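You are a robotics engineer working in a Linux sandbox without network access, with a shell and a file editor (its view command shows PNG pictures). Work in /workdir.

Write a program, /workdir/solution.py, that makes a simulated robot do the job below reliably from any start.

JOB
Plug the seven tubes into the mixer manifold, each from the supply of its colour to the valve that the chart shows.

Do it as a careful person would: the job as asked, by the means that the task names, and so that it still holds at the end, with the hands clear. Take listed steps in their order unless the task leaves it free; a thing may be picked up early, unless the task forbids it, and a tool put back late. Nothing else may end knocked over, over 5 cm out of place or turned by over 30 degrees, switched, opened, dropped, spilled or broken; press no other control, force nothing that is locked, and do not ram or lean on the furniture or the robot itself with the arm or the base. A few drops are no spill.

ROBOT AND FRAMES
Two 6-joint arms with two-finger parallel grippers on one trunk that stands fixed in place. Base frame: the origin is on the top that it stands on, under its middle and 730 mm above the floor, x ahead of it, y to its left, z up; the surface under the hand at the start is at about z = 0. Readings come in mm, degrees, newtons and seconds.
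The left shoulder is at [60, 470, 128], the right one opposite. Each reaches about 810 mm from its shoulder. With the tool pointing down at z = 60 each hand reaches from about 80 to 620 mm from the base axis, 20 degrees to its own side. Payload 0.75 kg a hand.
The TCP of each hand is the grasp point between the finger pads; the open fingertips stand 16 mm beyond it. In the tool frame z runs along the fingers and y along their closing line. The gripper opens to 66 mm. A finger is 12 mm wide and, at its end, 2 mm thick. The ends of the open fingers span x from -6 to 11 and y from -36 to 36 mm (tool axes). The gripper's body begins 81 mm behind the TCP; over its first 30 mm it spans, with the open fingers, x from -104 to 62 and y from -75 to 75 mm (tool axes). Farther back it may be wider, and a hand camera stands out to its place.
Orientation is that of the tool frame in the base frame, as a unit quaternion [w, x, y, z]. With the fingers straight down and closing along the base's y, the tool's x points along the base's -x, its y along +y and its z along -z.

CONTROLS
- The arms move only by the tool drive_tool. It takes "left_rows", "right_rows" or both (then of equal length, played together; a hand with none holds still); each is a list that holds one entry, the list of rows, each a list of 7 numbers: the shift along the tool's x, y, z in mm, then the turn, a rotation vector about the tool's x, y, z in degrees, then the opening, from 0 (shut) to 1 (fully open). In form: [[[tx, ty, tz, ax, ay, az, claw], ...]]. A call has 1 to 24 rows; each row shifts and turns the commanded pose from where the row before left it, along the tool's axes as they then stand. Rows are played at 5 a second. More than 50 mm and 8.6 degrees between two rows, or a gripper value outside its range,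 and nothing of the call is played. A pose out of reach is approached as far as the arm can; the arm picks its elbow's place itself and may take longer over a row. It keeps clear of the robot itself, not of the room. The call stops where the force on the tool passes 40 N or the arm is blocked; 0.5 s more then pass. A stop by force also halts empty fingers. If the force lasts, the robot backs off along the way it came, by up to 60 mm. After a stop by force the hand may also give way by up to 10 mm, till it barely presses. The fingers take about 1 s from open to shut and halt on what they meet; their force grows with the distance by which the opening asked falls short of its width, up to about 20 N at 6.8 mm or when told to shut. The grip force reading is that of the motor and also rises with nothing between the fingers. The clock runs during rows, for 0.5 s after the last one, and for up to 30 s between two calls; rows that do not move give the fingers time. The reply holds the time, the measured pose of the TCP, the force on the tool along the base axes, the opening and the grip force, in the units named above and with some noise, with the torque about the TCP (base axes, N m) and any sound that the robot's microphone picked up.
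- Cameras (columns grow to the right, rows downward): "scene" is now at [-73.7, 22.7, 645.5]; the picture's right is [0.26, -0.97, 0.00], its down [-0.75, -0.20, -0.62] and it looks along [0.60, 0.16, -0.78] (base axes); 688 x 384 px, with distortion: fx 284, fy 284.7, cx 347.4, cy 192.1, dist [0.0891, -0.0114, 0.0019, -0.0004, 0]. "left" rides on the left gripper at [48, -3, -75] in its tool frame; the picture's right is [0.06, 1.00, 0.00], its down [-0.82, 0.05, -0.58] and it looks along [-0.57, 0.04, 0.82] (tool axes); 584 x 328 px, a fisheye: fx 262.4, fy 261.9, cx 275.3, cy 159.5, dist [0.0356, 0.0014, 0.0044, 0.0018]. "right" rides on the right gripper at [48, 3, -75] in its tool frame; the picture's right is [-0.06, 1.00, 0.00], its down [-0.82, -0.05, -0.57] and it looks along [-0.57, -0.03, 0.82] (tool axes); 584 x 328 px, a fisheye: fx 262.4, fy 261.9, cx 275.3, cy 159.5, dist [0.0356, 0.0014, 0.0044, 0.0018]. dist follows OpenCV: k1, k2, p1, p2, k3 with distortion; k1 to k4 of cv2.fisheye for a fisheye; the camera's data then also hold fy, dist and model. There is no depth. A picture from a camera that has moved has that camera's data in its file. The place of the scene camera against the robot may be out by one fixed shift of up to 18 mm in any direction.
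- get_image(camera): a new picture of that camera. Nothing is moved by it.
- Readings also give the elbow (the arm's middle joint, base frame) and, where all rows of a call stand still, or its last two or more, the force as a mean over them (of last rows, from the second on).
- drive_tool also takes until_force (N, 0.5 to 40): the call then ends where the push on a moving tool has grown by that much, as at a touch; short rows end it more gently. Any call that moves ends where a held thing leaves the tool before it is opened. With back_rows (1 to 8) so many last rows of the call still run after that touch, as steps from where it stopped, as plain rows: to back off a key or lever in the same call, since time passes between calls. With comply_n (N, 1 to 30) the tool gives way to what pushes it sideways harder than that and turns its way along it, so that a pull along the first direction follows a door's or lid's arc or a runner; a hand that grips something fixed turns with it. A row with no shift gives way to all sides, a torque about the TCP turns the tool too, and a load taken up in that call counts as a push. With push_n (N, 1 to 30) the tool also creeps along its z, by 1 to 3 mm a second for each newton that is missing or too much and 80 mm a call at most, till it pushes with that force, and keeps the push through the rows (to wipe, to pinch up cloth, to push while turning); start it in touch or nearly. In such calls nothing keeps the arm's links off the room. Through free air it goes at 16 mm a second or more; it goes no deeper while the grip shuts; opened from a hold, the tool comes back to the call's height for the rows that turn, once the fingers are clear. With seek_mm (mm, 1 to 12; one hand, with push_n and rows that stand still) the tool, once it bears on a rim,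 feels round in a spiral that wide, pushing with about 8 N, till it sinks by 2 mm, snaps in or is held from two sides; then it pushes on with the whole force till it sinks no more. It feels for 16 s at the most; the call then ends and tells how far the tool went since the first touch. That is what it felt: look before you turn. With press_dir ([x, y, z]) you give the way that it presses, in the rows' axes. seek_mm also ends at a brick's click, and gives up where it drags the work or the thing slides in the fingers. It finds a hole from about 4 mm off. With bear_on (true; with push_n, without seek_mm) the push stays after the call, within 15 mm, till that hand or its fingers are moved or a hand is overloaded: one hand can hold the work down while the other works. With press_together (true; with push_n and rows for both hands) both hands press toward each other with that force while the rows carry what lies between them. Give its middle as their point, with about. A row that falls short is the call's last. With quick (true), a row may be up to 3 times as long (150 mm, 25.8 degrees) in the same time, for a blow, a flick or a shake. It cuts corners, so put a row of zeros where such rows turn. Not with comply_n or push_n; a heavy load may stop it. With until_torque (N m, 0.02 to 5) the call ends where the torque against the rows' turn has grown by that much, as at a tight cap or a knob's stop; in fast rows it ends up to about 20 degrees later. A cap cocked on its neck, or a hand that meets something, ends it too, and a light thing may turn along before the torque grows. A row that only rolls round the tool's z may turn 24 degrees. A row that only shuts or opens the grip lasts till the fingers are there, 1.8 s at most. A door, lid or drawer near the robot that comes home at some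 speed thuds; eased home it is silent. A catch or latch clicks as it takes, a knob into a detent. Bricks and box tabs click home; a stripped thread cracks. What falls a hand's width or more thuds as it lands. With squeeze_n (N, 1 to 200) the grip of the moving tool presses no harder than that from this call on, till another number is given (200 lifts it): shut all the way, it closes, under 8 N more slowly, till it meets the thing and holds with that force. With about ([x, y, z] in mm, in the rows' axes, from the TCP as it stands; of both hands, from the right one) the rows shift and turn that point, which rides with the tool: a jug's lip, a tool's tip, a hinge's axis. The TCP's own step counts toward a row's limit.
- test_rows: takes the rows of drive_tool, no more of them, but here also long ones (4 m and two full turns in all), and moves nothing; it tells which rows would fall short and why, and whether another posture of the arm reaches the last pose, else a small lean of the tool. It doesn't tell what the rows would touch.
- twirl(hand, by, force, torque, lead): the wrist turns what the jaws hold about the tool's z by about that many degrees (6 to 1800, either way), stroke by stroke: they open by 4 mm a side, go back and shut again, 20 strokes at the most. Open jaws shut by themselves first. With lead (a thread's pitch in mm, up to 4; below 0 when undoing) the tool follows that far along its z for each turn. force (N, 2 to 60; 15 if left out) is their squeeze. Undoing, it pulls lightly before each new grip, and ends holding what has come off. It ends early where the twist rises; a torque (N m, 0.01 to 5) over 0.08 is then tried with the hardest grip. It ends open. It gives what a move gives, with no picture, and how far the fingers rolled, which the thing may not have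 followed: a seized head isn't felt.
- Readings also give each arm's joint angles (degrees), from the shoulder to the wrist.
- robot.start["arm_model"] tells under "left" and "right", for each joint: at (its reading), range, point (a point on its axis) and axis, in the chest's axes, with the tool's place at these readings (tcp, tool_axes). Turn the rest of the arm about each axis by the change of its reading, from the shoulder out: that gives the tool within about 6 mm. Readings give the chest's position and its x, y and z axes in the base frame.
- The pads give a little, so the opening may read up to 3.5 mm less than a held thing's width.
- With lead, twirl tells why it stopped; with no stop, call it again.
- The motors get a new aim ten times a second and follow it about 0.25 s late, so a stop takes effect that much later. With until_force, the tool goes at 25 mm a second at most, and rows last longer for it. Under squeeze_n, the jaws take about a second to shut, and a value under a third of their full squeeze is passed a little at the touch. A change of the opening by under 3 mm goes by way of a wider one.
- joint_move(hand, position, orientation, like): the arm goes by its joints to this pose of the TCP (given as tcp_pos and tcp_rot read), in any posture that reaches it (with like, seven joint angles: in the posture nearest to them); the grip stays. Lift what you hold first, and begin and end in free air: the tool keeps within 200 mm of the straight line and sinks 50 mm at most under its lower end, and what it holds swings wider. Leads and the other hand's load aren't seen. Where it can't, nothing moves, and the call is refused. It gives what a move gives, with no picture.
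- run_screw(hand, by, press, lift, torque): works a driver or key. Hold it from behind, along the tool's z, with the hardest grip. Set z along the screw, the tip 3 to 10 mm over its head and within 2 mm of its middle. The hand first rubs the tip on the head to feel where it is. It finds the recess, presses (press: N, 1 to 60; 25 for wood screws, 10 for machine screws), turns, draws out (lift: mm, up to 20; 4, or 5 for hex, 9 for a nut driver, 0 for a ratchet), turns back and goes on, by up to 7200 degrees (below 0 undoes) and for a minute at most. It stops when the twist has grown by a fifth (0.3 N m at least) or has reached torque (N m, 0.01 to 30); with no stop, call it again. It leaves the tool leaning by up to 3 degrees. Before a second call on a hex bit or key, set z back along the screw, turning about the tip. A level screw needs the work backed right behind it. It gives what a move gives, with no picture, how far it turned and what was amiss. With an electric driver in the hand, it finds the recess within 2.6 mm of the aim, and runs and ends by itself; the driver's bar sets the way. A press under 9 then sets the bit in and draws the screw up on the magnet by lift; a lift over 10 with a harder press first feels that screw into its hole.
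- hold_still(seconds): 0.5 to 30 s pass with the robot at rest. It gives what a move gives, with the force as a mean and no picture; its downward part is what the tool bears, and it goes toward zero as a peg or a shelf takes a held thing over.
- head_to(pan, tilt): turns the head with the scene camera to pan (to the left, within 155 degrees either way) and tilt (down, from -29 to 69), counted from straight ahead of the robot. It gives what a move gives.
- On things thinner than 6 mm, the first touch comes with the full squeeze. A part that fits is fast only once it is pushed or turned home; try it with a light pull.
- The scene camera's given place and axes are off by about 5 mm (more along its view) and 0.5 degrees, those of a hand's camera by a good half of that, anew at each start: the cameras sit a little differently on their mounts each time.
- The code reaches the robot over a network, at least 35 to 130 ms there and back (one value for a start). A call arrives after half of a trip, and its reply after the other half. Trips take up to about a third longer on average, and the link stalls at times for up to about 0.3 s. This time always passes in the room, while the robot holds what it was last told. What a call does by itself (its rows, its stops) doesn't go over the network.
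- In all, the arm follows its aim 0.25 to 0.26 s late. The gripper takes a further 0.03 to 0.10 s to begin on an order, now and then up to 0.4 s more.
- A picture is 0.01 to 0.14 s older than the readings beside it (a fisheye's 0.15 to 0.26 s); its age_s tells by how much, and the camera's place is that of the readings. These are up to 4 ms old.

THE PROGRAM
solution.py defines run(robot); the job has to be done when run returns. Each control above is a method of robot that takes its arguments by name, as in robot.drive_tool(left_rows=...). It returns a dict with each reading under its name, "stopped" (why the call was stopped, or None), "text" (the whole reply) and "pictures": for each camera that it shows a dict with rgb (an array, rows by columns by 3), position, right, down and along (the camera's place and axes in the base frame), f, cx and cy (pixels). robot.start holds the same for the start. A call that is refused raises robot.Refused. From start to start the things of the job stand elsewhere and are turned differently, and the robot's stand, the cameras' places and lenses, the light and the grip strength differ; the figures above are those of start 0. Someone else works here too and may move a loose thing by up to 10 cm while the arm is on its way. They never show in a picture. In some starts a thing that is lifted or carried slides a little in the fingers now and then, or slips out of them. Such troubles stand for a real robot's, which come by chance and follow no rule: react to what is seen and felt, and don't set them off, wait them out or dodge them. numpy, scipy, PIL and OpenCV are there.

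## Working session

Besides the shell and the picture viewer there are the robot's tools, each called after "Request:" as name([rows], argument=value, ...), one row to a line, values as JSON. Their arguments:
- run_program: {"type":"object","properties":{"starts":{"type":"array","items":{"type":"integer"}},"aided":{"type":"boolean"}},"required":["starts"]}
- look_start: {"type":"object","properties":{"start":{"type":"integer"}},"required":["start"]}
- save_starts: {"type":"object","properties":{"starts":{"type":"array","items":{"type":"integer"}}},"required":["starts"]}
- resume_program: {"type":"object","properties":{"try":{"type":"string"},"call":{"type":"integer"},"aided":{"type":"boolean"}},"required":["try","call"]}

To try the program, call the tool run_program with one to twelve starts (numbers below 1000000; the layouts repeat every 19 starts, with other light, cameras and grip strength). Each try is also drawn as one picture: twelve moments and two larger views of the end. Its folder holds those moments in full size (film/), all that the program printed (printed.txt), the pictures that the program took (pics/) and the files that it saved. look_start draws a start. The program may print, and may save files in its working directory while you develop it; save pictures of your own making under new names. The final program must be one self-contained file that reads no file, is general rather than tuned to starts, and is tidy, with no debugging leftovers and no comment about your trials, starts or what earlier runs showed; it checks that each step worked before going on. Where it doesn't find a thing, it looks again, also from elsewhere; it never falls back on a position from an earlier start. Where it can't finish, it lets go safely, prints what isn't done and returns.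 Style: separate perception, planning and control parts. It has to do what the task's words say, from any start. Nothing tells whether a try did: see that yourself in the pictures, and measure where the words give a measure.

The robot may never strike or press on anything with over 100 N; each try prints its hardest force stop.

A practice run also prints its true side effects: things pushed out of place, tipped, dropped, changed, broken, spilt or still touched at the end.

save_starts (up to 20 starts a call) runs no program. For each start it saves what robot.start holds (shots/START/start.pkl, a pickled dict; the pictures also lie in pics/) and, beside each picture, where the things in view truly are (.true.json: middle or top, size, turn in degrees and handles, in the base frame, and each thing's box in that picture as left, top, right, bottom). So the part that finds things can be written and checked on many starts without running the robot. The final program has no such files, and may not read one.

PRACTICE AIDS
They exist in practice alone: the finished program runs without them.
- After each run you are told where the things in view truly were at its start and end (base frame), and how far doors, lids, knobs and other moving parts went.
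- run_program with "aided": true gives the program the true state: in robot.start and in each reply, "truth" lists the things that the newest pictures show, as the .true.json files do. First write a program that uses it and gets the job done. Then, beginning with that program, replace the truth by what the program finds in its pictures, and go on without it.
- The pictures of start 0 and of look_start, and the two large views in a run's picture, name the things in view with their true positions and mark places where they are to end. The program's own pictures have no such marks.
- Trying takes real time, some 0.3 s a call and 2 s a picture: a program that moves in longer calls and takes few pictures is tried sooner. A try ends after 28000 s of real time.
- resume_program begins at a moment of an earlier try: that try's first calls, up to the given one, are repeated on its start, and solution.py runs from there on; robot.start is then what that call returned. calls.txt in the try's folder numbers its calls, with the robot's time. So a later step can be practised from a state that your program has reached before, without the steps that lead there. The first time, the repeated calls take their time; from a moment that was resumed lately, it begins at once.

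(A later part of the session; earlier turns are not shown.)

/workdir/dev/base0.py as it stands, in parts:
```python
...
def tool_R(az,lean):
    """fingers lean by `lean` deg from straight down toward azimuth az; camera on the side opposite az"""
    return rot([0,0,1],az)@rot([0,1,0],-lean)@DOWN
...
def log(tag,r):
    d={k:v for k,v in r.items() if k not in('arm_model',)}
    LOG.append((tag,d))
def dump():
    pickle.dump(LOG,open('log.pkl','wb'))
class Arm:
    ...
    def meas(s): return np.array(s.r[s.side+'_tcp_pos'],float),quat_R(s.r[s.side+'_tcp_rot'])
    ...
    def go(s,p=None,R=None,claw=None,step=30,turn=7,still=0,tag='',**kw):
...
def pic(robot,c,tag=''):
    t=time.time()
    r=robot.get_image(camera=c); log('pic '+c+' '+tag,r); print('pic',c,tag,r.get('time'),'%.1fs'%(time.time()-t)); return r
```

Request:
run_program(starts=[0], aided=true)

```text
start 0: the program ran to its end; ended at 38 s after 41 calls; force stops 0; side effects: mx tube lemonade a is still touched; picture: runs/003_start0/film.png
truly, at the start (base frame, mm): brown tube middle [448.0, 405.0, 5.0]; brown plug middle [327.0, 399.0, 7.0], turned 94.0 degrees; brown plug middle [570.0, 409.0, 7.0], turned 91.0 degrees; white tube middle [261.0, -110.0, 5.0]; white plug middle [140.0, -128.0, 7.0], turned 98.0 degrees; white plug middle [382.0, -93.0, 7.0], turned 98.0 degrees; yellow tube middle [481.0, 481.0, 5.0]; yellow plug middle [359.0, 475.0, 7.0], turned 93.0 degrees; yellow plug middle [603.0, 487.0, 7.0], turned 93.0 degrees; green tube middle [349.0, -2.0, 5.0]; green plug middle [227.0, 1.0, 7.0], turned 89.0 degrees; green plug middle [471.0, -5.0, 7.0], turned 89.0 degrees; orange tube middle [366.0, 370.0, 5.0]; orange plug middle [244.0, 368.0, 7.0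], turned 91.0 degrees; orange plug middle [488.0, 373.0, 7.0], turned 91.0 degrees; blue tube middle [369.0, -52.0, 5.0]
truly, at the end (base frame, mm): brown tube middle [448.0, 405.0, 5.0]; brown plug middle [327.0, 399.0, 7.0], turned 94.0 degrees; white tube middle [261.0, -110.0, 5.0]; white plug middle [140.0, -128.0, 7.0], turned 98.0 degrees; white plug middle [382.0, -93.0, 7.0], turned 98.0 degrees; yellow tube middle [481.0, 481.0, 5.0]; yellow plug middle [359.0, 475.0, 7.0], turned 93.0 degrees; yellow plug middle [603.0, 487.0, 7.0], turned 93.0 degrees; green tube middle [246.0, 18.0, 301.0]; green plug middle [250.0, 94.0, 254.0], turned 2.0 degrees; green plug middle [241.0, -83.0, 251.0], turned -8.0 degrees; orange tube middle [366.0, 370.0, 5.0]; orange plug middle [244.0, 368.0, 7.0], turned 91.0 degrees; blue tube middle [369.0, -52.0, 5.0]; blue plug middle [248.0, -39.0, 7.0], turned 84.0 degrees; blue plug middle [491.0, -65.0, 7.0], turned 84.0 degrees
 70.0]
left_elbow: [136.9, 258.9, 335.1]
right_tcp_pos: [395.1, -469.2, 202.9]
right_tcp_rot: [-0.008, 0.0, 1.0, 0.002]
right_contact_force: [-0.4, 0.4, 0.1]
right_ft_torque: [-0.02, 0.0, -0.01]
right_width: 65.9
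right_grasp_force: 0.1
right_joint angles: [0.0, -3.8, 0.0, 99.2, 0.2, 85.4, 0.0]
right_elbow: [100.0, -470.1, 430.9]
left joints allow a turn about the tool's z of: [240.0, -100.0]
chest position: [0.1, 0.0, 128.1]
chest axes: [[1.0, 0.0, 0.0], [0.0, 1.0, 0.0], [0.0, 0.0, 1.0]]
head pan, tilt: [14.8, 51.3]
stopped in row 8 (left hand): the force on the tool changed by as much as was asked; the commanded pose now lies on the row's line, as far along as the tool got
pic left  None 0.8s
still t 19.5 cmd [232.5   1.1  15.3] err [0.3 3.1 0.4] [ 0.8 -0.1  0. ] F [0.3, -0.8, 0.3] w 39.8 0.0 q [70.0, 36.1, 0.0, 77.5, -0.8, 67.3, 70.1] stop None pics [] 0.5s
up t 20.6 cmd [232.5   1.1  18.3] err [ 0.3  3.  -2.5] [ 0.8 -0.1  0. ] F [0.0, 0.9, -0.8] w 39.8 0.1 q [70.0, 36.1, 0.0, 77.5, -0.8, 67.3, 70.1] stop None pics [] 0.4s
shut t 22.4 cmd [232.5   1.1  18.3] err [ 0.3  2.8 -2.3] [ 0.7 -0.   0. ] F [0.5, 0.9, 0.1] w 13.7 19.7 q [70.0, 36.1, 0.0, 77.4, -0.8, 67.3, 70.1] stop None pics [] 1.0s
pic left  None 0.9s
up t 23.8 cmd [232.5   1.1  78.3] err [ -1.1   6.2 -11.3] [1.7 0.2 0.1] F [-0.3, -0.3, -2.2] w 13.7 19.5 q [70.0, 32.7, 0.0, 73.2, -0.8, 76.1, 70.1] stop None pics [] 1.2s
pic left  None 0.7s
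pic scene  None 0.7s
up t 25.4 cmd [232.5   1.1 138.3] err [  0.    2.7 -11.3] [1.8 0.3 0.2] F [-0.6, -0.3, -1.6] w 13.7 19.4 q [70.0, 30.9, 0.0, 64.5, -0.7, 86.6, 70.1] stop None pics [] 1.5s
pic left  None 0.7s
pic scene  None 0.6s
up t 27.3 cmd [232.5   1.1 238.3] err [-0.5  2.7  2.6] [ 0.3 -0.1  0.3] F [-3.0, 7.5, -3.6] w 13.7 20.0 q [70.0, 33.1, 0.0, 38.6, -0.7, 108.7, 70.0] stop None pics [] 1.7s
pic left  None 0.8s
pic scene  None 0.6s
up t 31.6 cmd [250. 150. 250.] err [-0.9 -0.2 -1.9] [1.1 0.4 0.3] F [2.4, -4.6, 2.0] w 13.7 20.1 q [59.5, 3.2, 0.0, 82.3, -0.2, 95.5, -30.3] stop None pics [] 4.1s
pic left  None 1.5s
pic scene  None 0.6s
up t 34.6 cmd [250. 150. 250.] err [-1.5  0.6  0.7] [ 0.4  0.4 -0.2] F [1.8, -1.8, 1.8] w 13.7 20.1 q [43.4, -18.1, 0.0, 115.5, 38.5, 55.6, -61.2] stop None pics [] 3.1s
pic left  None 1.4s
pic scene  None 0.6s
up t 37.5 cmd [250. 100. 250.] err [-2.3  2.   6.3] [ 0.  -0.5  0.1] F [-0.8, 0.0, 1.7] w 13.7 20.1 q [42.0, -11.5, 0.0, 133.8, 110.9, 52.2, -128.0] stop None pics [] 2.9s
pic left  None 1.3s
pic scene  None 0.6s
```

View /workdir/runs/003_start0/film.png

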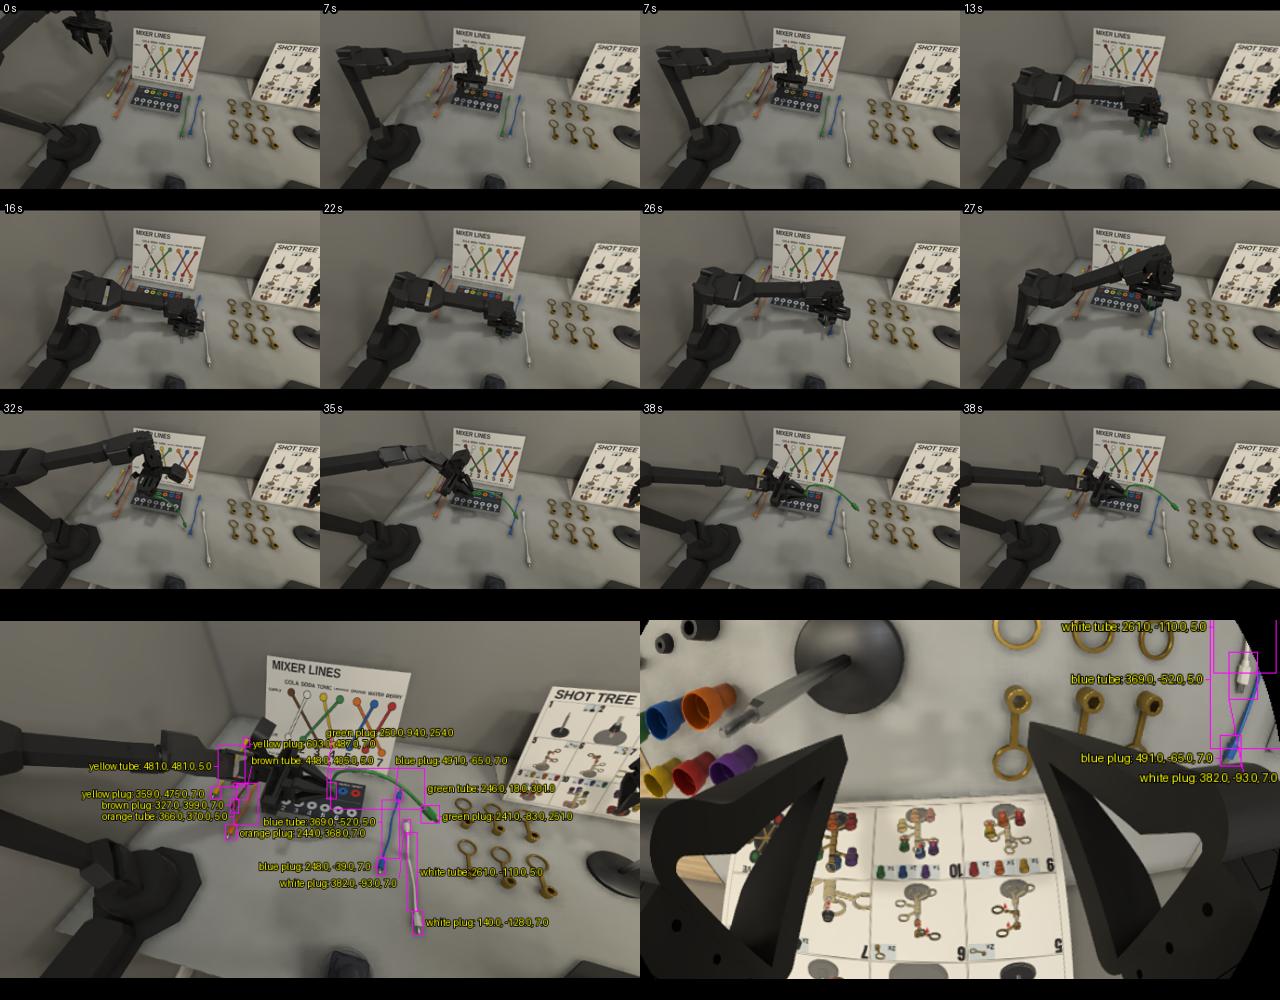

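```bash
cd /workdir/runs/003_start0; ls . film pics | head -90; grep -v '^right\|^chest\|^head' printed.txt | cut -c1-260 | head -50; head -5 calls.txt | cut -c1-300
```

```text
.:
calls.txt
film
film.png
log.pkl
pics
printed.txt
solution.py

film:
00_0s.png
01_7s.png
02_7s.png
03_13s.png
04_16s.png
05_22s.png
06_26s.png
07_27s.png
08_32s.png
09_35s.png
10_38s.png
11_38s.png

pics:
000_left.json
000_left.png
000_right.json
000_right.png
000_scene.json
000_scene.png
002_left.json
002_left.png
007_left.json
007_left.png
008_scene.json
008_scene.png
010_left.json
010_left.png
014_left.json
014_left.png
016_left.json
016_left.png
018_left.json
018_left.png
019_scene.json
019_scene.png
021_left.json
021_left.png
026_left.json
026_left.png
028_left.json
028_left.png
029_scene.json
029_scene.png
031_left.json
031_left.png
032_scene.json
032_scene.png
034_left.json
034_left.png
035_scene.json
035_scene.png
037_left.json
037_left.png
038_scene.json
038_scene.png
040_left.json
040_left.png
041_scene.json
041_scene.png
043_left.json
043_left.png
044_scene.json
044_scene.png
over t 2.6 cmd [280. 190. 220.] err [-0.5  3.  -1.3] [ 0.7 -0.3 -0. ] F [-2.9, 2.9, -1.9] w 65.9 0.2 q [44.2, 8.0, 0.0, 84.0, 13.4, 102.6, 45.5] stop None pics [] 1.0s
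time: 2.6
left_tcp_pos: [279.5, 193.0, 218.7]
left_tcp_rot: [-0.171, -0.001, 0.985, 0.006]
left_contact_force: [-2.9, 2.9, -1.9]
left_mean force: [-2.75, 2.97, -1.69]
left_ft_torque: [0.11, 0.1, -0.04]
left_width: 65.9
left_grasp_force: 0.2
left_joint angles: [44.2, 8.0, 0.0, 84.0, 13.4, 102.6, 45.5]
left_elbow: [131.9, 400.0, 417.2]
left joints allow a turn about the tool's z of: [220.0, -130.0]
pic left  None 0.9s
taken
dict_keys(['stopped', 'text', 'taken', 'truth', 'pictures'])
still t 3.8 cmd [280. 190. 220.] err [-0.3  2.8 -1.2] [ 0.7 -0.4 -0. ] F [-3.8, 2.1, -1.0] w 65.9 0.0 q [44.3, 8.0, 0.0, 83.9, 13.5, 102.6, 45.5] stop None pics [] 0.5s
still t 4.9 cmd [280. 190. 220.] err [-0.2  2.7 -1.1] [ 0.7 -0.4 -0. ] F [-2.1, 2.4, -0.1] w 65.9 0.1 q [44.3, 8.0, 0.0, 83.9, 13.5, 102.6, 45.5] stop None pics [] 0.5s
over t 6.7 cmd [330. 190. 130.] err [1.1 0.2 2.2] [ 0.  -0.7  0.1] F [0.5, -1.1, 3.0] w 65.9 0.1 q [39.7, 17.7, 0.0, 86.9, 12.3, 90.6, 38.2] stop None pics [] 0.7s
pic left  None 0.9s
pic scene  None 0.5s
over t 9.4 cmd [330. 190. 130.] err [1.5 1.  1.6] [-0.1 -0.5 -0.1] F [0.3, -0.9, 1.3] w 14.8 0.1 q [39.5, 17.7, 0.0, 87.0, 12.3, 90.6, 37.9] stop None pics [] 0.9s
pic left  None 0.7s
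over t 10.6 cmd [300. 190. 160.] err [ 1.8  0.3 -5.3] [0.6 0.7 0.2] F [2.8, -2.7, 0.9] w 39.8 0.0 q [49.1, 4.1, 0.0, 99.1, 0.2, 77.6, 49.2] stop None pics [] 0.5s
green t 13.1 cmd [230.   1. 100.] err [ 1.4  2.1 -2. ] [ 0.6 -0.2 -0.1] F [-1.8, 4.7, -1.5] w 39.8 0.1 q [70.0, 30.8, 0.0, 70.2, -0.4, 79.5, 69.9] stop None pics [] 1.0s
pic left  None 1.0s
green t 14.6 cmd [230.   1.  50.] err [ 2.9 -1.1  3.3] [ 0.2 -0.3 -0.1] F [-0.1, -0.1, 1.6] w 39.8 0.1 q [70.0, 33.6, 0.0, 74.3, -0.4, 72.2, 69.9] stop None pics [] 0.6s
pic left  None 0.7s
green t 15.8 cmd [230.   1.  30.] err [ 2.5 -0.1  2.5] [ 0.3 -0.3 -0.1] F [1.5, -1.4, 1.5] w 39.8 0.2 q [70.0, 34.9, 0.0, 76.2, -0.4, 69.1, 69.9] stop None pics [] 0.5s
pic left  None 0.7s
pic scene  None 0.5s
touch t 18.1 cmd [230.   1.   5.] err [ 2.5  0.1 10.3] [ 0.3 -0.3 -0.1] F [1.0, 0.7, 0.1] w 39.8 0.1 q [70.0, 36.1, 0.0, 77.5, -0.4, 66.6, 70.0] stop stopped in row 8 (left hand): the force on the tool changed by as much as was asked; the commanded pose now li
time: 18.1
left_tcp_pos: [232.5, 1.1, 15.3]
left_tcp_rot: [0.003, 0.001, 1.0, 0.003]
left_contact_force: [1.0, 0.7, 0.1]
left_ft_torque: [-0.08, -0.08, 0.01]
left_width: 39.8
left_grasp_force: 0.1
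left_joint angles: [70.0, 36.1, 0.0, 77.5, -0.4, 66.6, 70.0]
left_elbow: [136.9, 258.9, 335.1]
left joints allow a turn about the tool's z of: [240.0, -100.0]
stopped in row 8 (left hand): the force on the tool changed by as much as was asked; the commanded pose now lies on the row's line, as far along as the tool got
pic left  None 0.8s
still t 19.5 cmd [232.5   1.1  15.3] err [0.3 3.1 0.4] [ 0.8 -0.1  0. ] F [0.3, -0.8, 0.3] w 39.8 0.0 q [70.0, 36.1, 0.0, 77.5, -0.8, 67.3, 70.1] stop None pics [] 0.5s
up t 20.6 cmd [232.5   1.1  18.3] err [ 0.3  3.  -2.5] [ 0.8 -0.1  0. ] F [0.0, 0.9, -0.8] w 39.8 0.1 q [70.0, 36.1, 0.0, 77.5, -0.8, 67.3, 70.1] stop None pics [] 0.4s
shut t 22.4 cmd [232.5   1.1  18.3] err [ 0.3  2.8 -2.3] [ 0.7 -0.   0. ] F [0.5, 0.9, 0.1] w 13.7 19.7 q [70.0, 36.1, 0.0, 77.4, -0.8, 67.3, 70.1] stop None pics [] 1.0s
pic left  None 0.9s
up t 23.8 cmd [232.5   1.1  78.3] err [ -1.1   6.2 -11.3] [1.7 0.2 0.1] F [-0.3, -0.3, -2.2] w 13.7 19.5 q [70.0, 32.7, 0.0, 73.2, -0.8, 76.1, 70.1] stop None pics [] 1.2s
pic left  None 0.7s
pic scene  None 0.7s
1 2.6 s drive_tool
2 2.6 s get_image
3 3.8 s drive_tool
4 4.9 s drive_tool
5 6.7 s drive_tool
```

```bash
cd /workdir && cat > dev/mont.py <<'EOF'
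import sys, cv2, numpy as np, glob, os
def mont(ims, cols, out, labels=None):
    h=max(i.shape[0] for i in ims); w=max(i.shape[1] for i in ims)
    rows=(len(ims)+cols-1)//cols
    M=np.zeros((rows*h,cols*w,3),np.uint8)
    for k,i in enumerate(ims):
        i=np.ascontiguousarray(i).copy()
        if labels: cv2.putText(i,str(labels[k]),(4,16),0,0.5,(255,0,255),1)
        M[k//cols*h:k//cols*h+i.shape[0],k%cols*w:k%cols*w+i.shape[1]]=i
    cv2.imwrite(out,M)
if __name__=='__main__':
    run=glob.glob('/workdir/runs/'+sys.argv[1]+'*')[0]; sc=float(sys.argv[2]); cols=int(sys.argv[3])
    ims=[];lab=[]
    for n in sys.argv[4:]:
        for f in sorted(glob.glob(f'{run}/pics/{int(n):03d}_*.png')):
            im=cv2.imread(f); ims.append(cv2.resize(im,None,fx=sc,fy=sc,interpolation=cv2.INTER_CUBIC if sc>1 else cv2.INTER_AREA)); lab.append(os.path.basename(f)[:-4])
    mont(ims,cols,'/workdir/v/a.png',lab)
EOF
python3 dev/mont.py 003 1.4 2 2 7 10 16 21 26 40 43; python3 -c "
import pickle
L=pickle.load(open('/workdir/runs/003_start0/log.pkl','rb'))
for tag,r in L[-22:]:
    if 'scene' in tag:
        for t in r['truth']:
            if 'green' in t['name']: print(tag,t)
print(L[-3][1].keys(), [t['name'] for t in L[-3][1]['truth']])
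"
```

```text
pic scene  {'name': 'green tube', 'centre': [346.0, 1.0, 38.0], 'corners': [[246.0, 4.0, 58.0], [445.0, -3.0, 14.0], [445.0, -3.0, 14.0], [246.0, 4.0, 58.0]], 'top_z': 58.0}
pic scene  {'name': 'green plug', 'centre': [226.0, 4.0, 59.0], 'size': [15.0, 15.0, 44.0], 'yaw': 89.0, 'tilt': 90, 'foot_top_z': [51.0, 66.0]}
pic scene  {'name': 'green plug', 'centre': [464.0, -4.0, 9.0], 'size': [15.0, 15.0, 44.0], 'yaw': 87.0, 'tilt': 75, 'foot_top_z': [-4.0, 22.0]}
pic scene  {'name': 'green tube', 'centre': [339.0, -2.0, 79.0], 'corners': [[247.0, 1.0, 119.0], [247.0, 1.0, 119.0], [426.0, -5.0, 26.0], [426.0, -5.0, 26.0]], 'top_z': 119.0}
pic scene  {'name': 'green plug', 'centre': [227.0, 1.0, 119.0], 'size': [15.0, 15.0, 44.0], 'yaw': 89.0, 'tilt': 90, 'foot_top_z': [111.0, 126.0]}
pic scene  {'name': 'green plug', 'centre': [443.0, -5.0, 15.0], 'size': [15.0, 15.0, 44.0], 'yaw': 86.0, 'tilt': 55, 'foot_top_z': [-4.0, 34.0]}
pic scene  {'name': 'green tube', 'centre': [317.0, -1.0, 169.0], 'corners': [[246.0, 1.0, 233.0], [246.0, 1.0, 233.0], [359.0, -2.0, 80.0], [359.0, -2.0, 80.0]], 'top_z': 233.0}
pic scene  {'name': 'green plug', 'centre': [226.0, 1.0, 233.0], 'size': [15.0, 15.0, 44.0], 'yaw': 89.0, 'tilt': 90, 'foot_top_z': [225.0, 240.0]}
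pic scene  {'name': 'green plug', 'centre': [363.0, -2.0, 60.0], 'size': [15.0, 15.0, 44.0], 'yaw': 87.0, 'tilt': 12, 'foot_top_z': [37.0, 83.0]}
pic scene  {'name': 'green tube', 'centre': [246.0, 54.0, 180.0], 'corners': [[246.0, 129.0, 240.0], [245.0, 3.0, 95.0], [245.0, 3.0, 95.0], [246.0, 129.0, 240.0]], 'top_z': 240.0}
pic scene  {'name': 'green plug', 'centre': [246.0, 149.0, 239.0], 'size': [15.0, 15.0, 44.0], 'yaw': 0.0, 'tilt': 89, 'foot_top_z': [232.0, 247.0]}
pic scene  {'name': 'green plug', 'centre': [245.0, -4.0, 76.0], 'size': [15.0, 15.0, 44.0], 'yaw': -2.0, 'tilt': 18, 'foot_top_z': [52.0, 99.0]}
pic scene  {'name': 'green tube', 'centre': [249.0, 45.0, 245.0], 'corners': [[248.0, 131.0, 261.0], [249.0, -26.0, 179.0], [249.0, -26.0, 179.0], [248.0, 131.0, 261.0]], 'top_z': 279.0}
pic scene  {'name': 'green plug', 'centre': [248.0, 144.0, 246.0], 'size': [15.0, 15.0, 44.0], 'yaw': 1.0, 'tilt': 44, 'foot_top_z': [225.0, 267.0]}
pic scene  {'name': 'green plug', 'centre': [249.0, -36.0, 162.0], 'size': [15.0, 15.0, 44.0], 'yaw': -3.0, 'tilt': 29, 'foot_top_z': [139.0, 185.0]}
pic scene  {'name': 'green tube', 'centre': [246.0, 18.0, 301.0], 'corners': [[241.0, -68.0, 266.0], [241.0, -68.0, 266.0], [250.0, 93.0, 274.0], [250.0, 93.0, 274.0]], 'top_z': 322.0}
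pic scene  {'name': 'green plug', 'centre': [250.0, 94.0, 254.0], 'size': [15.0, 15.0, 44.0], 'yaw': 2.0, 'tilt': 5, 'foot_top_z': [231.0, 277.0]}
pic scene  {'name': 'green plug', 'centre': [241.0, -83.0, 252.0], 'size': [15.0, 15.0, 44.0], 'yaw': -8.0, 'tilt': 46, 'foot_top_z': [231.0, 273.0]}
dict_keys(['stopped', 'text', 'time', 'left_tcp_pos', 'left_tcp_rot', 'left_contact_force', 'left_mean force', 'left_ft_torque', 'left_width', 'left_grasp_force', 'left_joint angles', 'left_elbow', 'right_tcp_pos', 'right_tcp_rot', 'right_contact_force', 'right_mean force', 'right_ft_torque', 'right_width', 'right_grasp_force', 'right_joint angles', 'right_elbow', "left joints allow a turn about the tool's z of", 'chest position', 'chest axes', 'head pan, tilt', 'truth', 'pictures']) ['brown tube', 'brown plug', 'white tube', 'white plug', 'white plug', 'yellow tube', 'yellow plug', 'green tube', 'green plug', 'green plug', 'orange tube', 'orange plug', 'blue tube', 'blue plug', 'blue plug', 'red tube']
```

View /workdir/v/a.png

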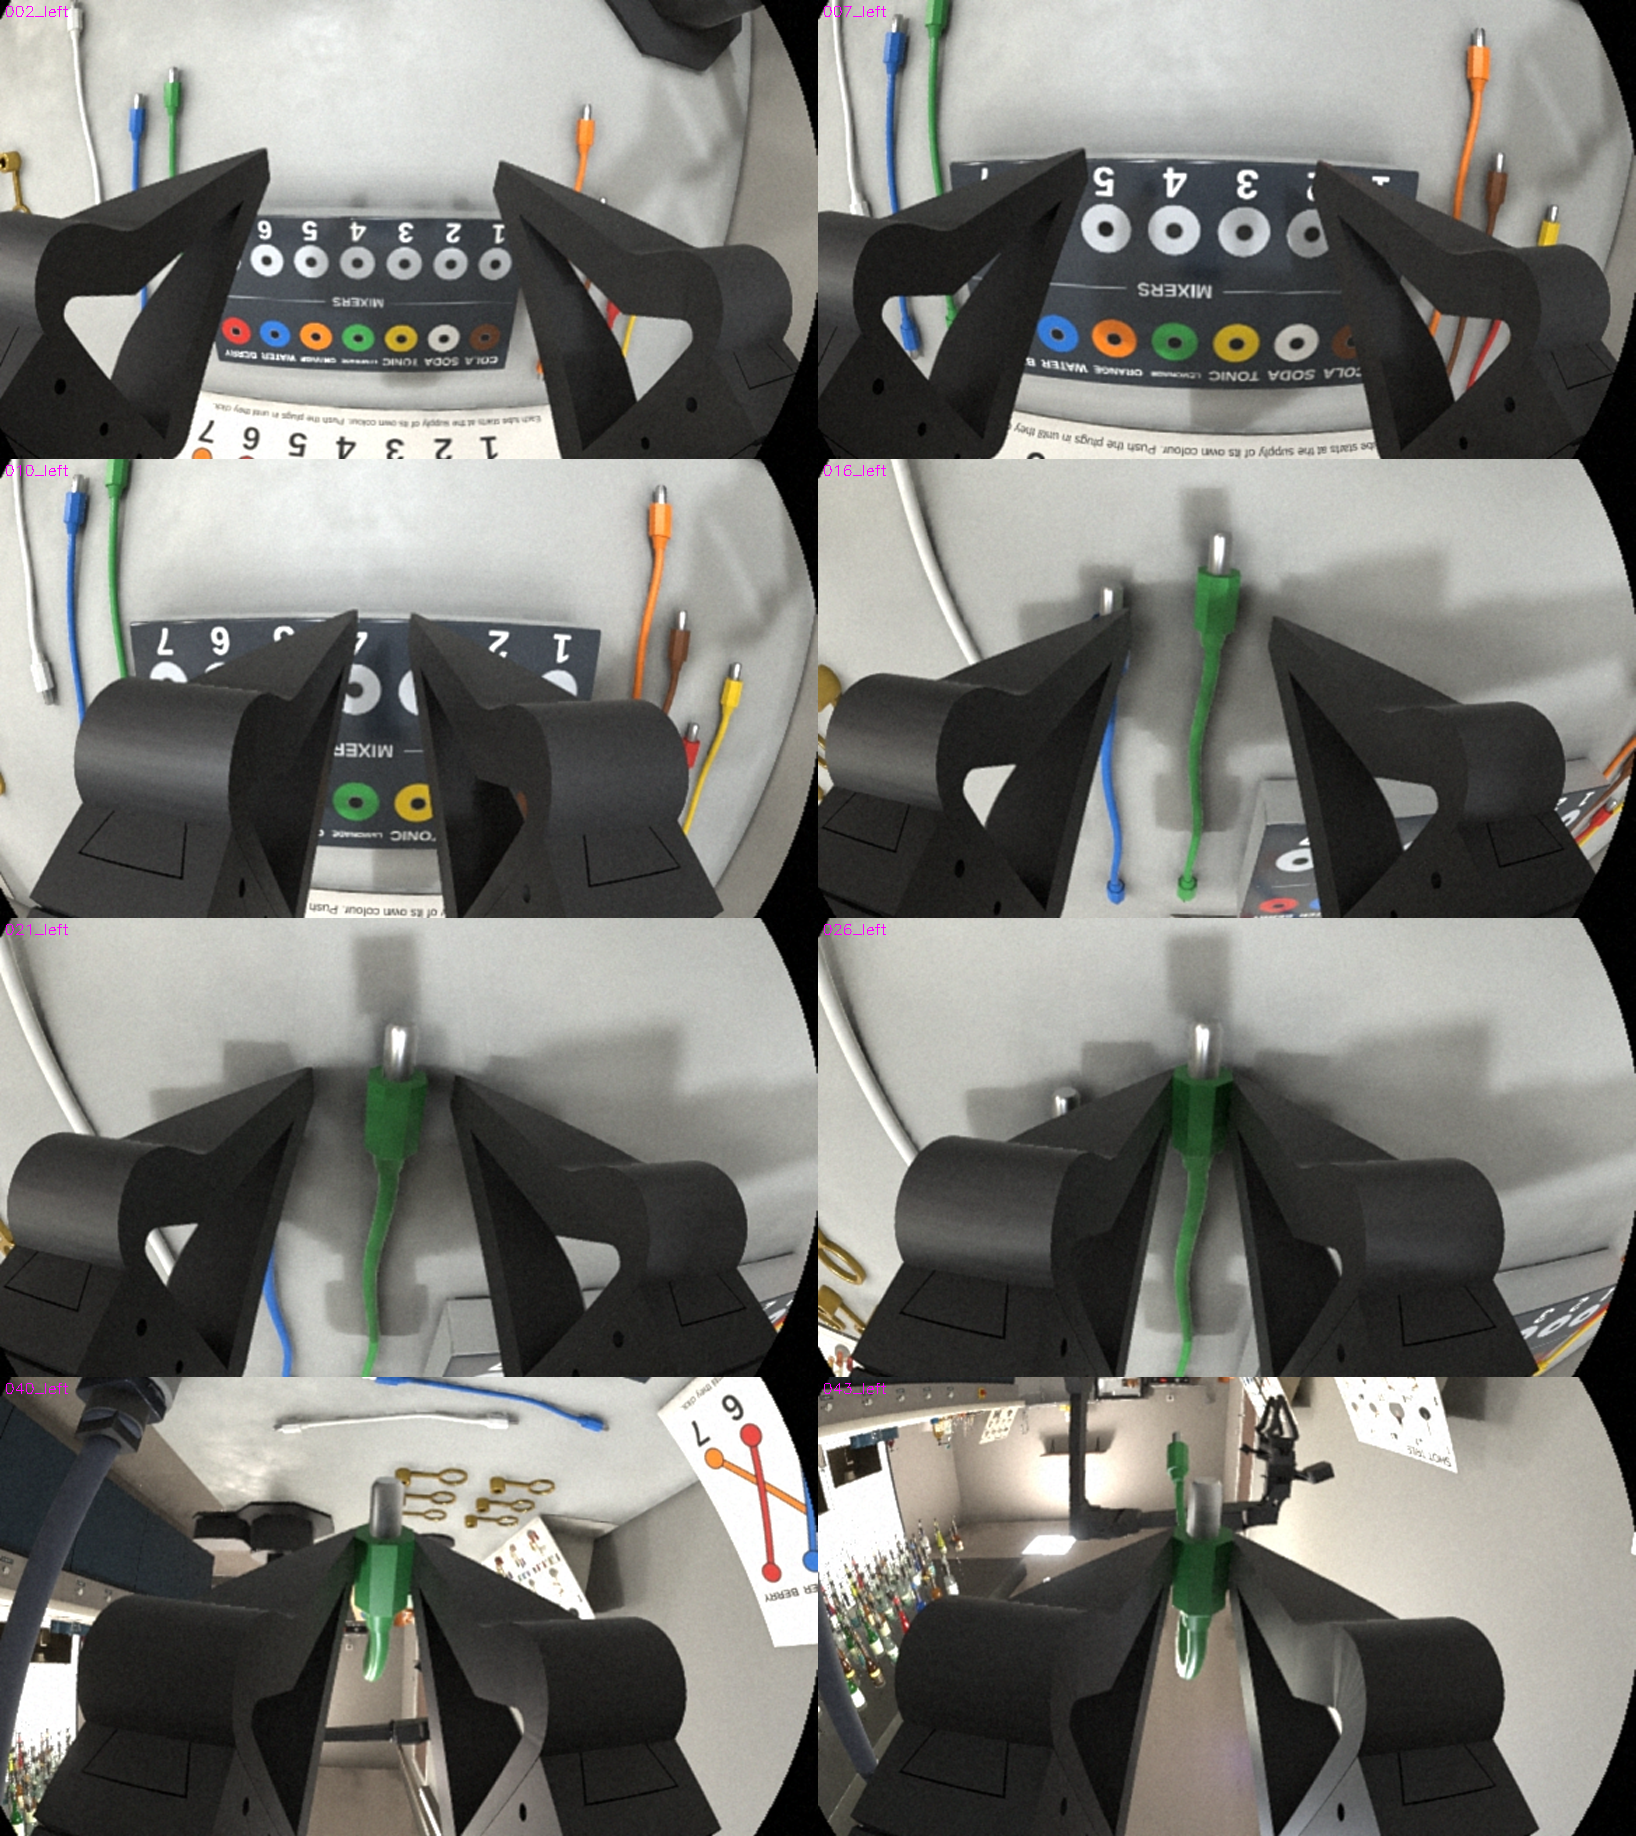

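```bash
cd /workdir && python3 -c "
import pickle,cv2,numpy as np
L=pickle.load(open('/workdir/runs/003_start0/log.pkl','rb'))
seen=set()
for tag,r in L:
    for t in r['truth']:
        if t['name'] not in seen:
            seen.add(t['name']);
            if 'plug' not in t['name'] and 'tube' not in t['name']: print(t)
print(seen)
print([ (tag,len(r['truth'])) for tag,r in L])
a=cv2.imread('runs/003_start0/pics/021_left.png')[60:210,230:340]
b=cv2.imread('runs/003_start0/pics/026_left.png')[60:210,220:330]
c=cv2.imread('runs/003_start0/pics/040_left.png')[60:210,220:330]
im=cv2.resize(np.hstack([a,b,c]),None,fx=4,fy=4,interpolation=cv2.INTER_CUBIC)
d=cv2.resize(cv2.imread('runs/003_start0/pics/007_left.png')[100:280,140:360],None,fx=4,fy=4,interpolation=cv2.INTER_CUBIC)
e=cv2.resize(cv2.imread('runs/003_start0/pics/043_left.png')[0:144,290:378],None,fx=5,fy=5,interpolation=cv2.INTER_CUBIC)
cv2.imwrite('v/a.png',np.vstack([im,np.hstack([d,e])]))
"
```

```text
{'brown plug', 'blue tube', 'yellow tube', 'yellow plug', 'orange tube', 'green plug', 'white plug', 'white tube', 'green tube', 'red tube', 'orange plug', 'blue plug', 'brown tube'}
[('over', 16), ('pic left ', 16), ('still', 16), ('still', 16), ('over', 16), ('pic left ', 16), ('pic scene ', 16), ('over', 16), ('pic left ', 16), ('over', 16), ('green', 16), ('pic left ', 16), ('green', 16), ('pic left ', 16), ('green', 16), ('pic left ', 16), ('pic scene ', 16), ('touch', 16), ('pic left ', 16), ('still', 16), ('up', 16), ('shut', 16), ('pic left ', 16), ('up', 16), ('pic left ', 16), ('pic scene ', 16), ('up', 16), ('pic left ', 16), ('pic scene ', 16), ('up', 16), ('pic left ', 16), ('pic scene ', 16), ('up', 16), ('pic left ', 16), ('pic scene ', 16), ('up', 16), ('pic left ', 16), ('pic scene ', 16), ('up',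 16), ('pic left ', 16), ('pic scene ', 16)]
```

View /workdir/v/a.png

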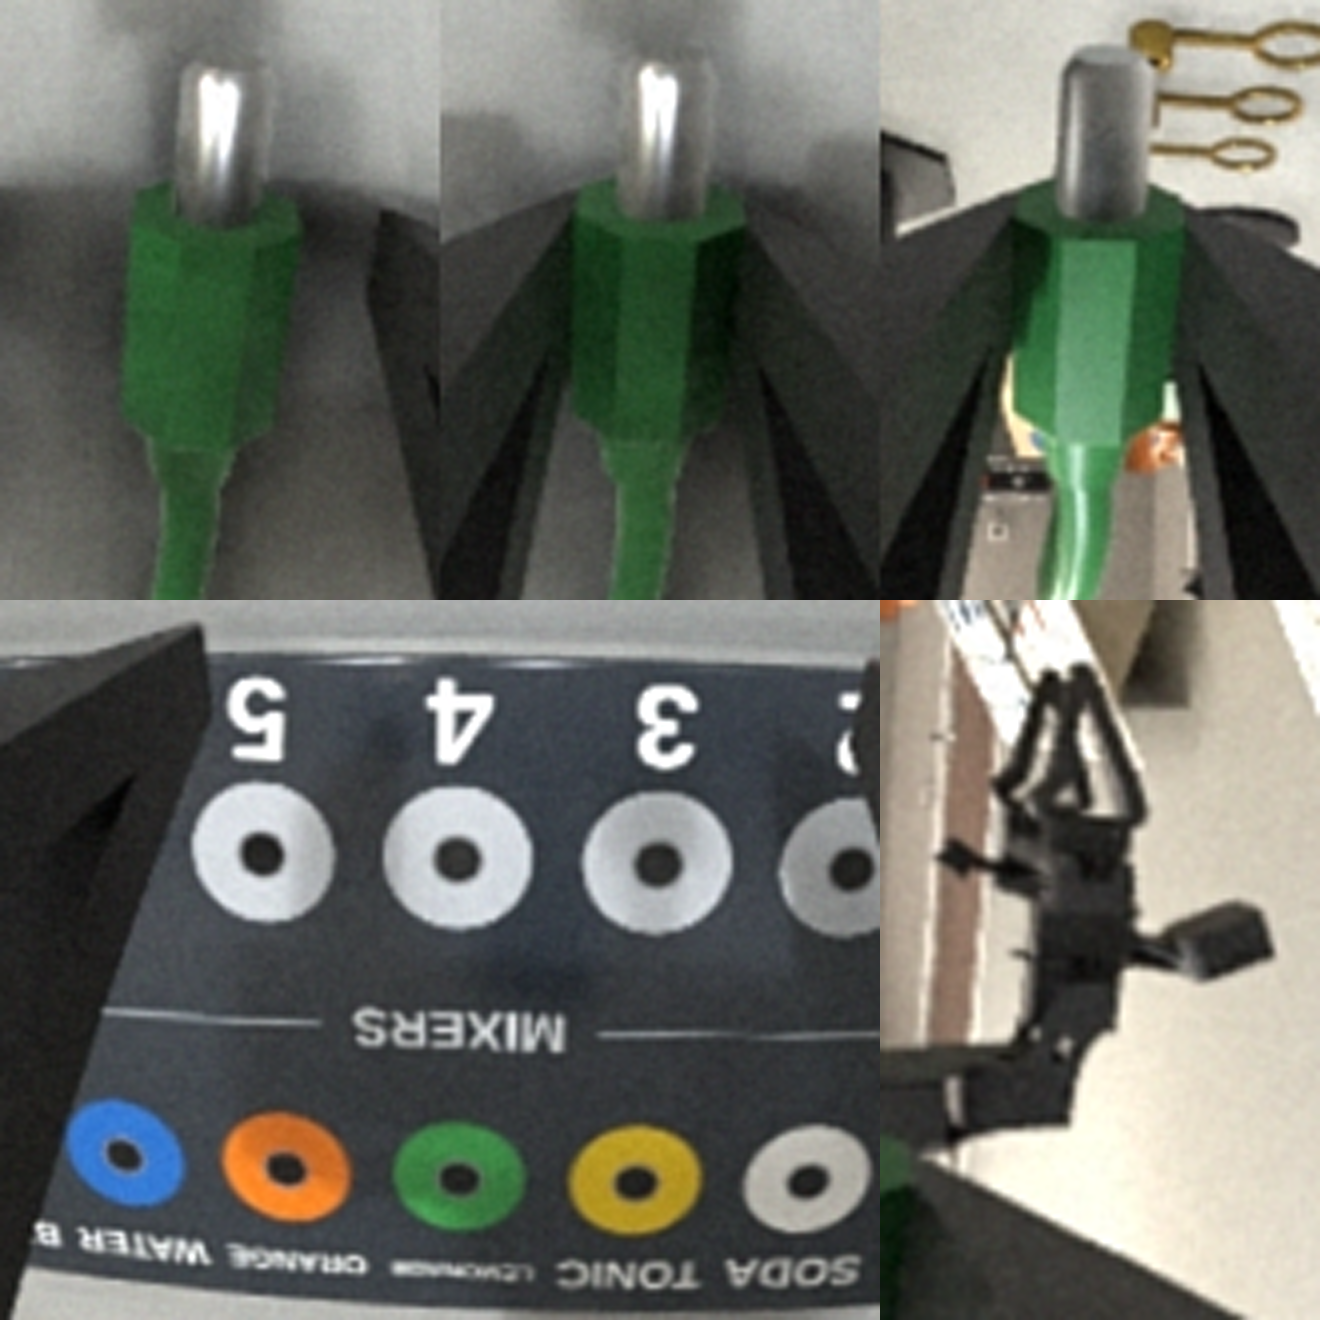

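```bash
cd /workdir/dev && cat > cam0.py <<'EOF'
class Cam:
    def __init__(s,pic):
        s.rgb=np.asarray(pic['rgb']); s.p=np.array(pic['position'],float)
        R=np.array([pic['right'],pic['down'],pic['along']],float).T
        u,_,vt=np.linalg.svd(R); s.R=u@vt
        s.K=np.array([[pic['f'],0,pic['cx']],[0,pic.get('fy',pic['f']),pic['cy']],[0,0,1.]])
        s.d=np.array(pic['dist'],float); s.fish=pic['model']=='fisheye'
    def proj_c(s,X):
        X=np.asarray(X,float); x,y,z=X[...,0],X[...,1],X[...,2]; d=s.d
        if s.fish:
            r=np.hypot(x,y)+1e-9; t=np.arctan2(r,z); t2=t*t
            k=t*(1+t2*(d[0]+t2*(d[1]+t2*(d[2]+t2*d[3]))))/r; a,b=x*k,y*k
        else:
            x,y=x/z,y/z; r2=x*x+y*y; k=1+r2*(d[0]+r2*(d[1]+r2*d[4]))
            a=x*k+2*d[2]*x*y+d[3]*(r2+2*x*x); b=y*k+d[2]*(r2+2*y*y)+2*d[3]*x*y
        return np.stack([a*s.K[0,0]+s.K[0,2],b*s.K[1,1]+s.K[1,2]],-1)
    def proj(s,X): return s.proj_c((np.asarray(X,float)-s.p)@s.R)
    def ray_c(s,uv):
        uv=np.asarray(uv,float).reshape(-1,1,2)
        n=(cv2.fisheye.undistortPoints(uv,s.K,s.d) if s.fish else cv2.undistortPoints(uv,s.K,s.d)).reshape(-1,2)
        v=np.c_[n,np.ones(len(n))]; return v/np.linalg.norm(v,axis=1)[:,None]
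    def ray(s,uv): return s.ray_c(uv)@s.R.T
    def on_z(s,uv,z):
        v=s.ray(uv); return s.p+v*((z-s.p[2])/v[:,2])[:,None]
EOF
cat > t1.py <<'EOF'
exec(open('base0.py').read()); exec(open('cam0.py').read())
from scipy.optimize import least_squares
np.set_printoptions(precision=2,suppress=True,linewidth=200)
L=pickle.load(open('/workdir/runs/003_start0/log.pkl','rb'))
P=[(t,Cam(list(r['pictures'].values())[0])) for t,r in L if t.startswith('pic')]
def holes(c):
    g=cv2.GaussianBlur(c.rgb.max(2).astype(np.float32),(0,0),0.7)
    g=cv2.resize(g,None,fx=4,fy=4,interpolation=cv2.INTER_CUBIC)
    cs,h=cv2.findContours((g>105).astype(np.uint8),cv2.RETR_CCOMP,cv2.CHAIN_APPROX_NONE)
    out=[]
    for k,cn in enumerate(cs):
        if h[0][k][3]<0 and h[0][k][2]>=0 and 60<len(cn)<900:
            e=cv2.fitEllipse(cn); 
            if abs(cv2.contourArea(cn)/(np.pi/4*e[1][0]*e[1][1])-1)<0.02 and len(cs[h[0][k][2]])>8:
                uv=(cn[:,0]+0.5)/4-0.5; X=c.on_z(uv,35)
                e=cv2.fitEllipse(X[:,:2].astype(np.float32))
                X2=c.on_z((cs[h[0][k][2]][:,0]+0.5)/4-0.5,35); e2=cv2.fitEllipse(X2[:,:2].astype(np.float32))
                if 18<e[1][0]<30: out.append((*e[0],*e[1],*e2[0],*e2[1]))
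    return np.array(sorted(out,key=lambda a:(a[0]>400,a[1])))
for i in [0,1]:
    print(P[i][1].p); print(holes(P[i][1]))
for s in [0,5,6,13,9]:
    c=Cam(pickle.load(open(f'../shots/{s}/start.pkl','rb'))['pictures']['scene'])
    H=holes(c); print(s,H[:,:2].round(0).tolist())
EOF
python3 t1.py
```

```text
[260.1 188.9 304.7]
[[369.25 107.29  29.88  30.15 369.45 107.31   6.91   7.17]
 [368.16 143.52  29.3   29.32 368.47 144.02   7.32   7.48]
 [367.11 180.72  28.51  28.65 367.45 180.7    8.04   8.3 ]
 [366.02 217.64  28.72  29.11 366.56 217.95   8.12   8.32]
 [365.04 255.09  28.49  28.99 365.65 255.35   8.27   8.54]
 [364.15 292.89  28.17  28.78 364.62 292.97   8.81   8.95]
 [439.45  73.61  29.79  30.65 439.78  73.45   5.86   6.04]
 [437.43 182.99  28.25  29.15 437.69 183.28   7.51   7.84]
 [436.62 220.23  28.35  28.79 437.05 220.46   7.95   8.35]
 [435.86 257.68  28.28  29.01 436.29 257.89   8.2    8.48]]
[311.4 187.3 217.8]
[[368.13 141.86  27.7   28.06 368.33 142.01   8.03   8.1 ]
 [367.2  178.41  27.68  28.1  367.4  178.35   7.94   8.07]
 [366.36 215.    27.66  28.46 366.37 215.06   8.78   8.8 ]
 [437.4  108.56  28.21  28.63 437.7  108.33   7.3    7.5 ]
 [437.04 144.18  28.04  28.39 436.94 144.43   7.76   7.97]
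 [436.21 180.28  25.48  26.4  436.85 180.74   9.7   10.07]
 [435.56 217.16  27.2   27.71 436.03 217.33   8.74   9.1 ]
 [435.01 254.17  27.31  28.01 435.41 254.42   8.97   9.36]]
0 [[374.0, 58.0], [373.0, 97.0], [372.0, 136.0], [371.0, 175.0], [369.0, 214.0], [368.0, 253.0], [367.0, 292.0], [449.0, 61.0], [447.0, 99.0], [446.0, 138.0], [443.0, 217.0], [442.0, 256.0]]
5 [[306.0, 58.0], [309.0, 97.0], [237.0, 104.0], [240.0, 142.0], [316.0, 174.0], [247.0, 218.0], [254.0, 295.0]]
6 [[391.0, 80.0], [395.0, 119.0], [398.0, 157.0], [464.0, 74.0], [468.0, 113.0], [471.0, 151.0], [475.0, 189.0], [402.0, 196.0], [478.0, 228.0], [405.0, 234.0], [482.0, 267.0], [409.0, 273.0], [412.0, 311.0]]
13 [[359.0, 83.0], [355.0, 122.0], [351.0, 161.0], [347.0, 200.0], [343.0, 238.0], [339.0, 277.0], [335.0, 316.0], [433.0, 92.0], [428.0, 130.0], [424.0, 169.0], [416.0, 247.0], [412.0, 285.0]]
9 [[345.0, 76.0], [275.0, 95.0], [355.0, 113.0], [285.0, 132.0], [366.0, 150.0], [295.0, 169.0], [306.0, 206.0], [386.0, 224.0], [316.0, 243.0], [397.0, 261.0], [327.0, 280.0], [337.0, 317.0]]
```

```bash
cd /workdir/dev && cat > kin0.py <<'EOF'
def Rz(a): c,s=np.cos(np.radians(a)),np.sin(np.radians(a)); return np.array([[c,-s,0],[s,c,0],[0,0,1.]])
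def Ry(a): c,s=np.cos(np.radians(a)),np.sin(np.radians(a)); return np.array([[c,0,s],[0,1.,0],[-s,0,c]])
class Kin:
    def __init__(k,start,side):
        m=start['arm_model'][side]; P=np.array(m['point']); at=m['at']
        k.S=P[1]+np.round(start['chest position']); k.s=np.sign(m['axis'][0][2])
        k.L1=np.linalg.norm(P[3]-P[1]); k.L2=np.linalg.norm(P[5]-P[3]); k.L3=np.linalg.norm(np.array(m['tcp'])-P[5])
        u=Rz(-k.s*at[0])@(P[3]-P[1]); k.a0=np.degrees(np.arctan2(u[0],u[2]))-at[1]
        k.rng=np.array(m['range'])[[0,1,3,4,5,6]]
    def fk(k,q):
        B=Rz(k.s*q[0]); F=B@Ry(q[1]+q[2]); R=F@Rz(k.s*q[3])@Ry(q[4])@Rz(k.s*q[5])
        return k.S+(B@Ry(q[1]+k.a0))[:,2]*k.L1+F[:,2]*k.L2+R[:,2]*k.L3,R
    def ik(k,p,R):
        w=p-R[:,2]*k.L3-k.S; d=np.linalg.norm(w)
        if d>k.L1+k.L2: return None
        az=np.degrees(np.arctan2(w[1],w[0])); el=np.degrees(np.arctan2(np.hypot(w[0],w[1]),w[2]))
        a=el-np.degrees(np.arccos((k.L1**2+d*d-k.L2**2)/(2*k.L1*d))); b=el+np.degrees(np.arccos((k.L2**2+d*d-k.L1**2)/(2*k.L2*d)))
        W=(Rz(az)@Ry(b)).T@R
        return np.array([k.s*az,a-k.a0,b-a+k.a0,k.s*np.degrees(np.arctan2(W[1,2],W[0,2])),np.degrees(np.arccos(np.clip(W[2,2],-1,1))),k.s*np.degrees(np.arctan2(W[2,1],-W[2,0]))])
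EOF
cat > e2.py <<'EOF'
def run(robot):
    np.set_printoptions(precision=2,suppress=True,linewidth=200)
    L=Arm(robot,'left'); K=Kin(robot.start,'left'); rng=np.random.default_rng(0); D=[]
    def rec(tag):
        q=np.array(L.r['left_joint angles'])[[0,1,3,4,5,6]]
        D.append((tag,K.ik(L.p,L.R),K.ik(*L.meas()),q,L.r['left_contact_force']))
    try:
        rec('start')
        for p,R in [([360,190,110],tool_R(-90,45)),([250,100,80],tool_R(0,0)),([400,100,110],tool_R(0,45))]:
            L.go(p,R); rec('big'); q0=K.ik(L.p,L.R)
            L.go(); rec('still')
            for a in [0.3,0.6,0.9,1.2,1.5,2,2,1.5,1,0.5,0,-0.5,-1,-2,0]:
                L.go(*K.fk(q0+a*np.array([1,1,-1,1,1,1.]))); rec('ramp')
            for i in range(8):
                L.go(*K.fk(q0+rng.normal(size=6)*1.0)); rec('rand')
            L.r=robot.hold_still(seconds=5); rec('hold')
    finally:
        pickle.dump(D,open('d.pkl','wb'))
    print('\n'*40)
EOF
cat base0.py kin0.py e2.py > ../solution.py; sed -i "s/print('\\\\n'\*40)/print(' '*3000)/" ../solution.py; tail -2 ../solution.py
```

```text
        pickle.dump(D,open('d.pkl','wb'))
    print(' '*3000)
```

Request:
run_program(starts=[0], aided=true)

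```text
start 0: the program ran to its end; ended at 81 s after 78 calls; force stops 0; side effects: none; picture: runs/004_start0/film.png
truly, at the start (base frame, mm): brown tube middle [448.0, 405.0, 5.0]; brown plug middle [327.0, 399.0, 7.0], turned 94.0 degrees; brown plug middle [570.0, 409.0, 7.0], turned 91.0 degrees; white tube middle [261.0, -110.0, 5.0]; white plug middle [140.0, -128.0, 7.0], turned 98.0 degrees; white plug middle [382.0, -93.0, 7.0], turned 98.0 degrees; yellow tube middle [481.0, 481.0, 5.0]; yellow plug middle [359.0, 475.0, 7.0], turned 93.0 degrees; yellow plug middle [603.0, 487.0, 7.0], turned 93.0 degrees; green tube middle [349.0, -2.0, 5.0]; green plug middle [227.0, 1.0, 7.0], turned 89.0 degrees; green plug middle [471.0, -5.0, 7.0], turned 89.0 degrees; orange tube middle [366.0, 370.0, 5.0]; orange plug middle [244.0, 368.0, 7.0], turned 91.0 degrees; orange plug middle [488.0, 373.0, 7.0], turned 91.0 degrees; blue tube middle [369.0, -52.0, 5.0]
truly, at the end (base frame, mm): brown tube middle [448.0, 405.0, 5.0]; brown plug middle [327.0, 399.0, 7.0], turned 94.0 degrees; brown plug middle [570.0, 409.0, 7.0], turned 91.0 degrees; white tube middle [261.0, -110.0, 5.0]; white plug middle [140.0, -128.0, 7.0], turned 98.0 degrees; white plug middle [382.0, -93.0, 7.0], turned 98.0 degrees; yellow tube middle [481.0, 481.0, 5.0]; yellow plug middle [359.0, 475.0, 7.0], turned 93.0 degrees; yellow plug middle [603.0, 487.0, 7.0], turned 93.0 degrees; green tube middle [349.0, -2.0, 5.0]; green plug middle [227.0, 1.0, 7.0], turned 89.0 degrees; green plug middle [471.0, -5.0, 7.0], turned 89.0 degrees; orange tube middle [366.0, 370.0, 5.0]; orange plug middle [244.0, 368.0, 7.0], turned 91.0 degrees; orange plug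 middle [488.0, 373.0, 7.0], turned 91.0 degrees; blue tube middle [369.0, -52.0, 5.0]
```

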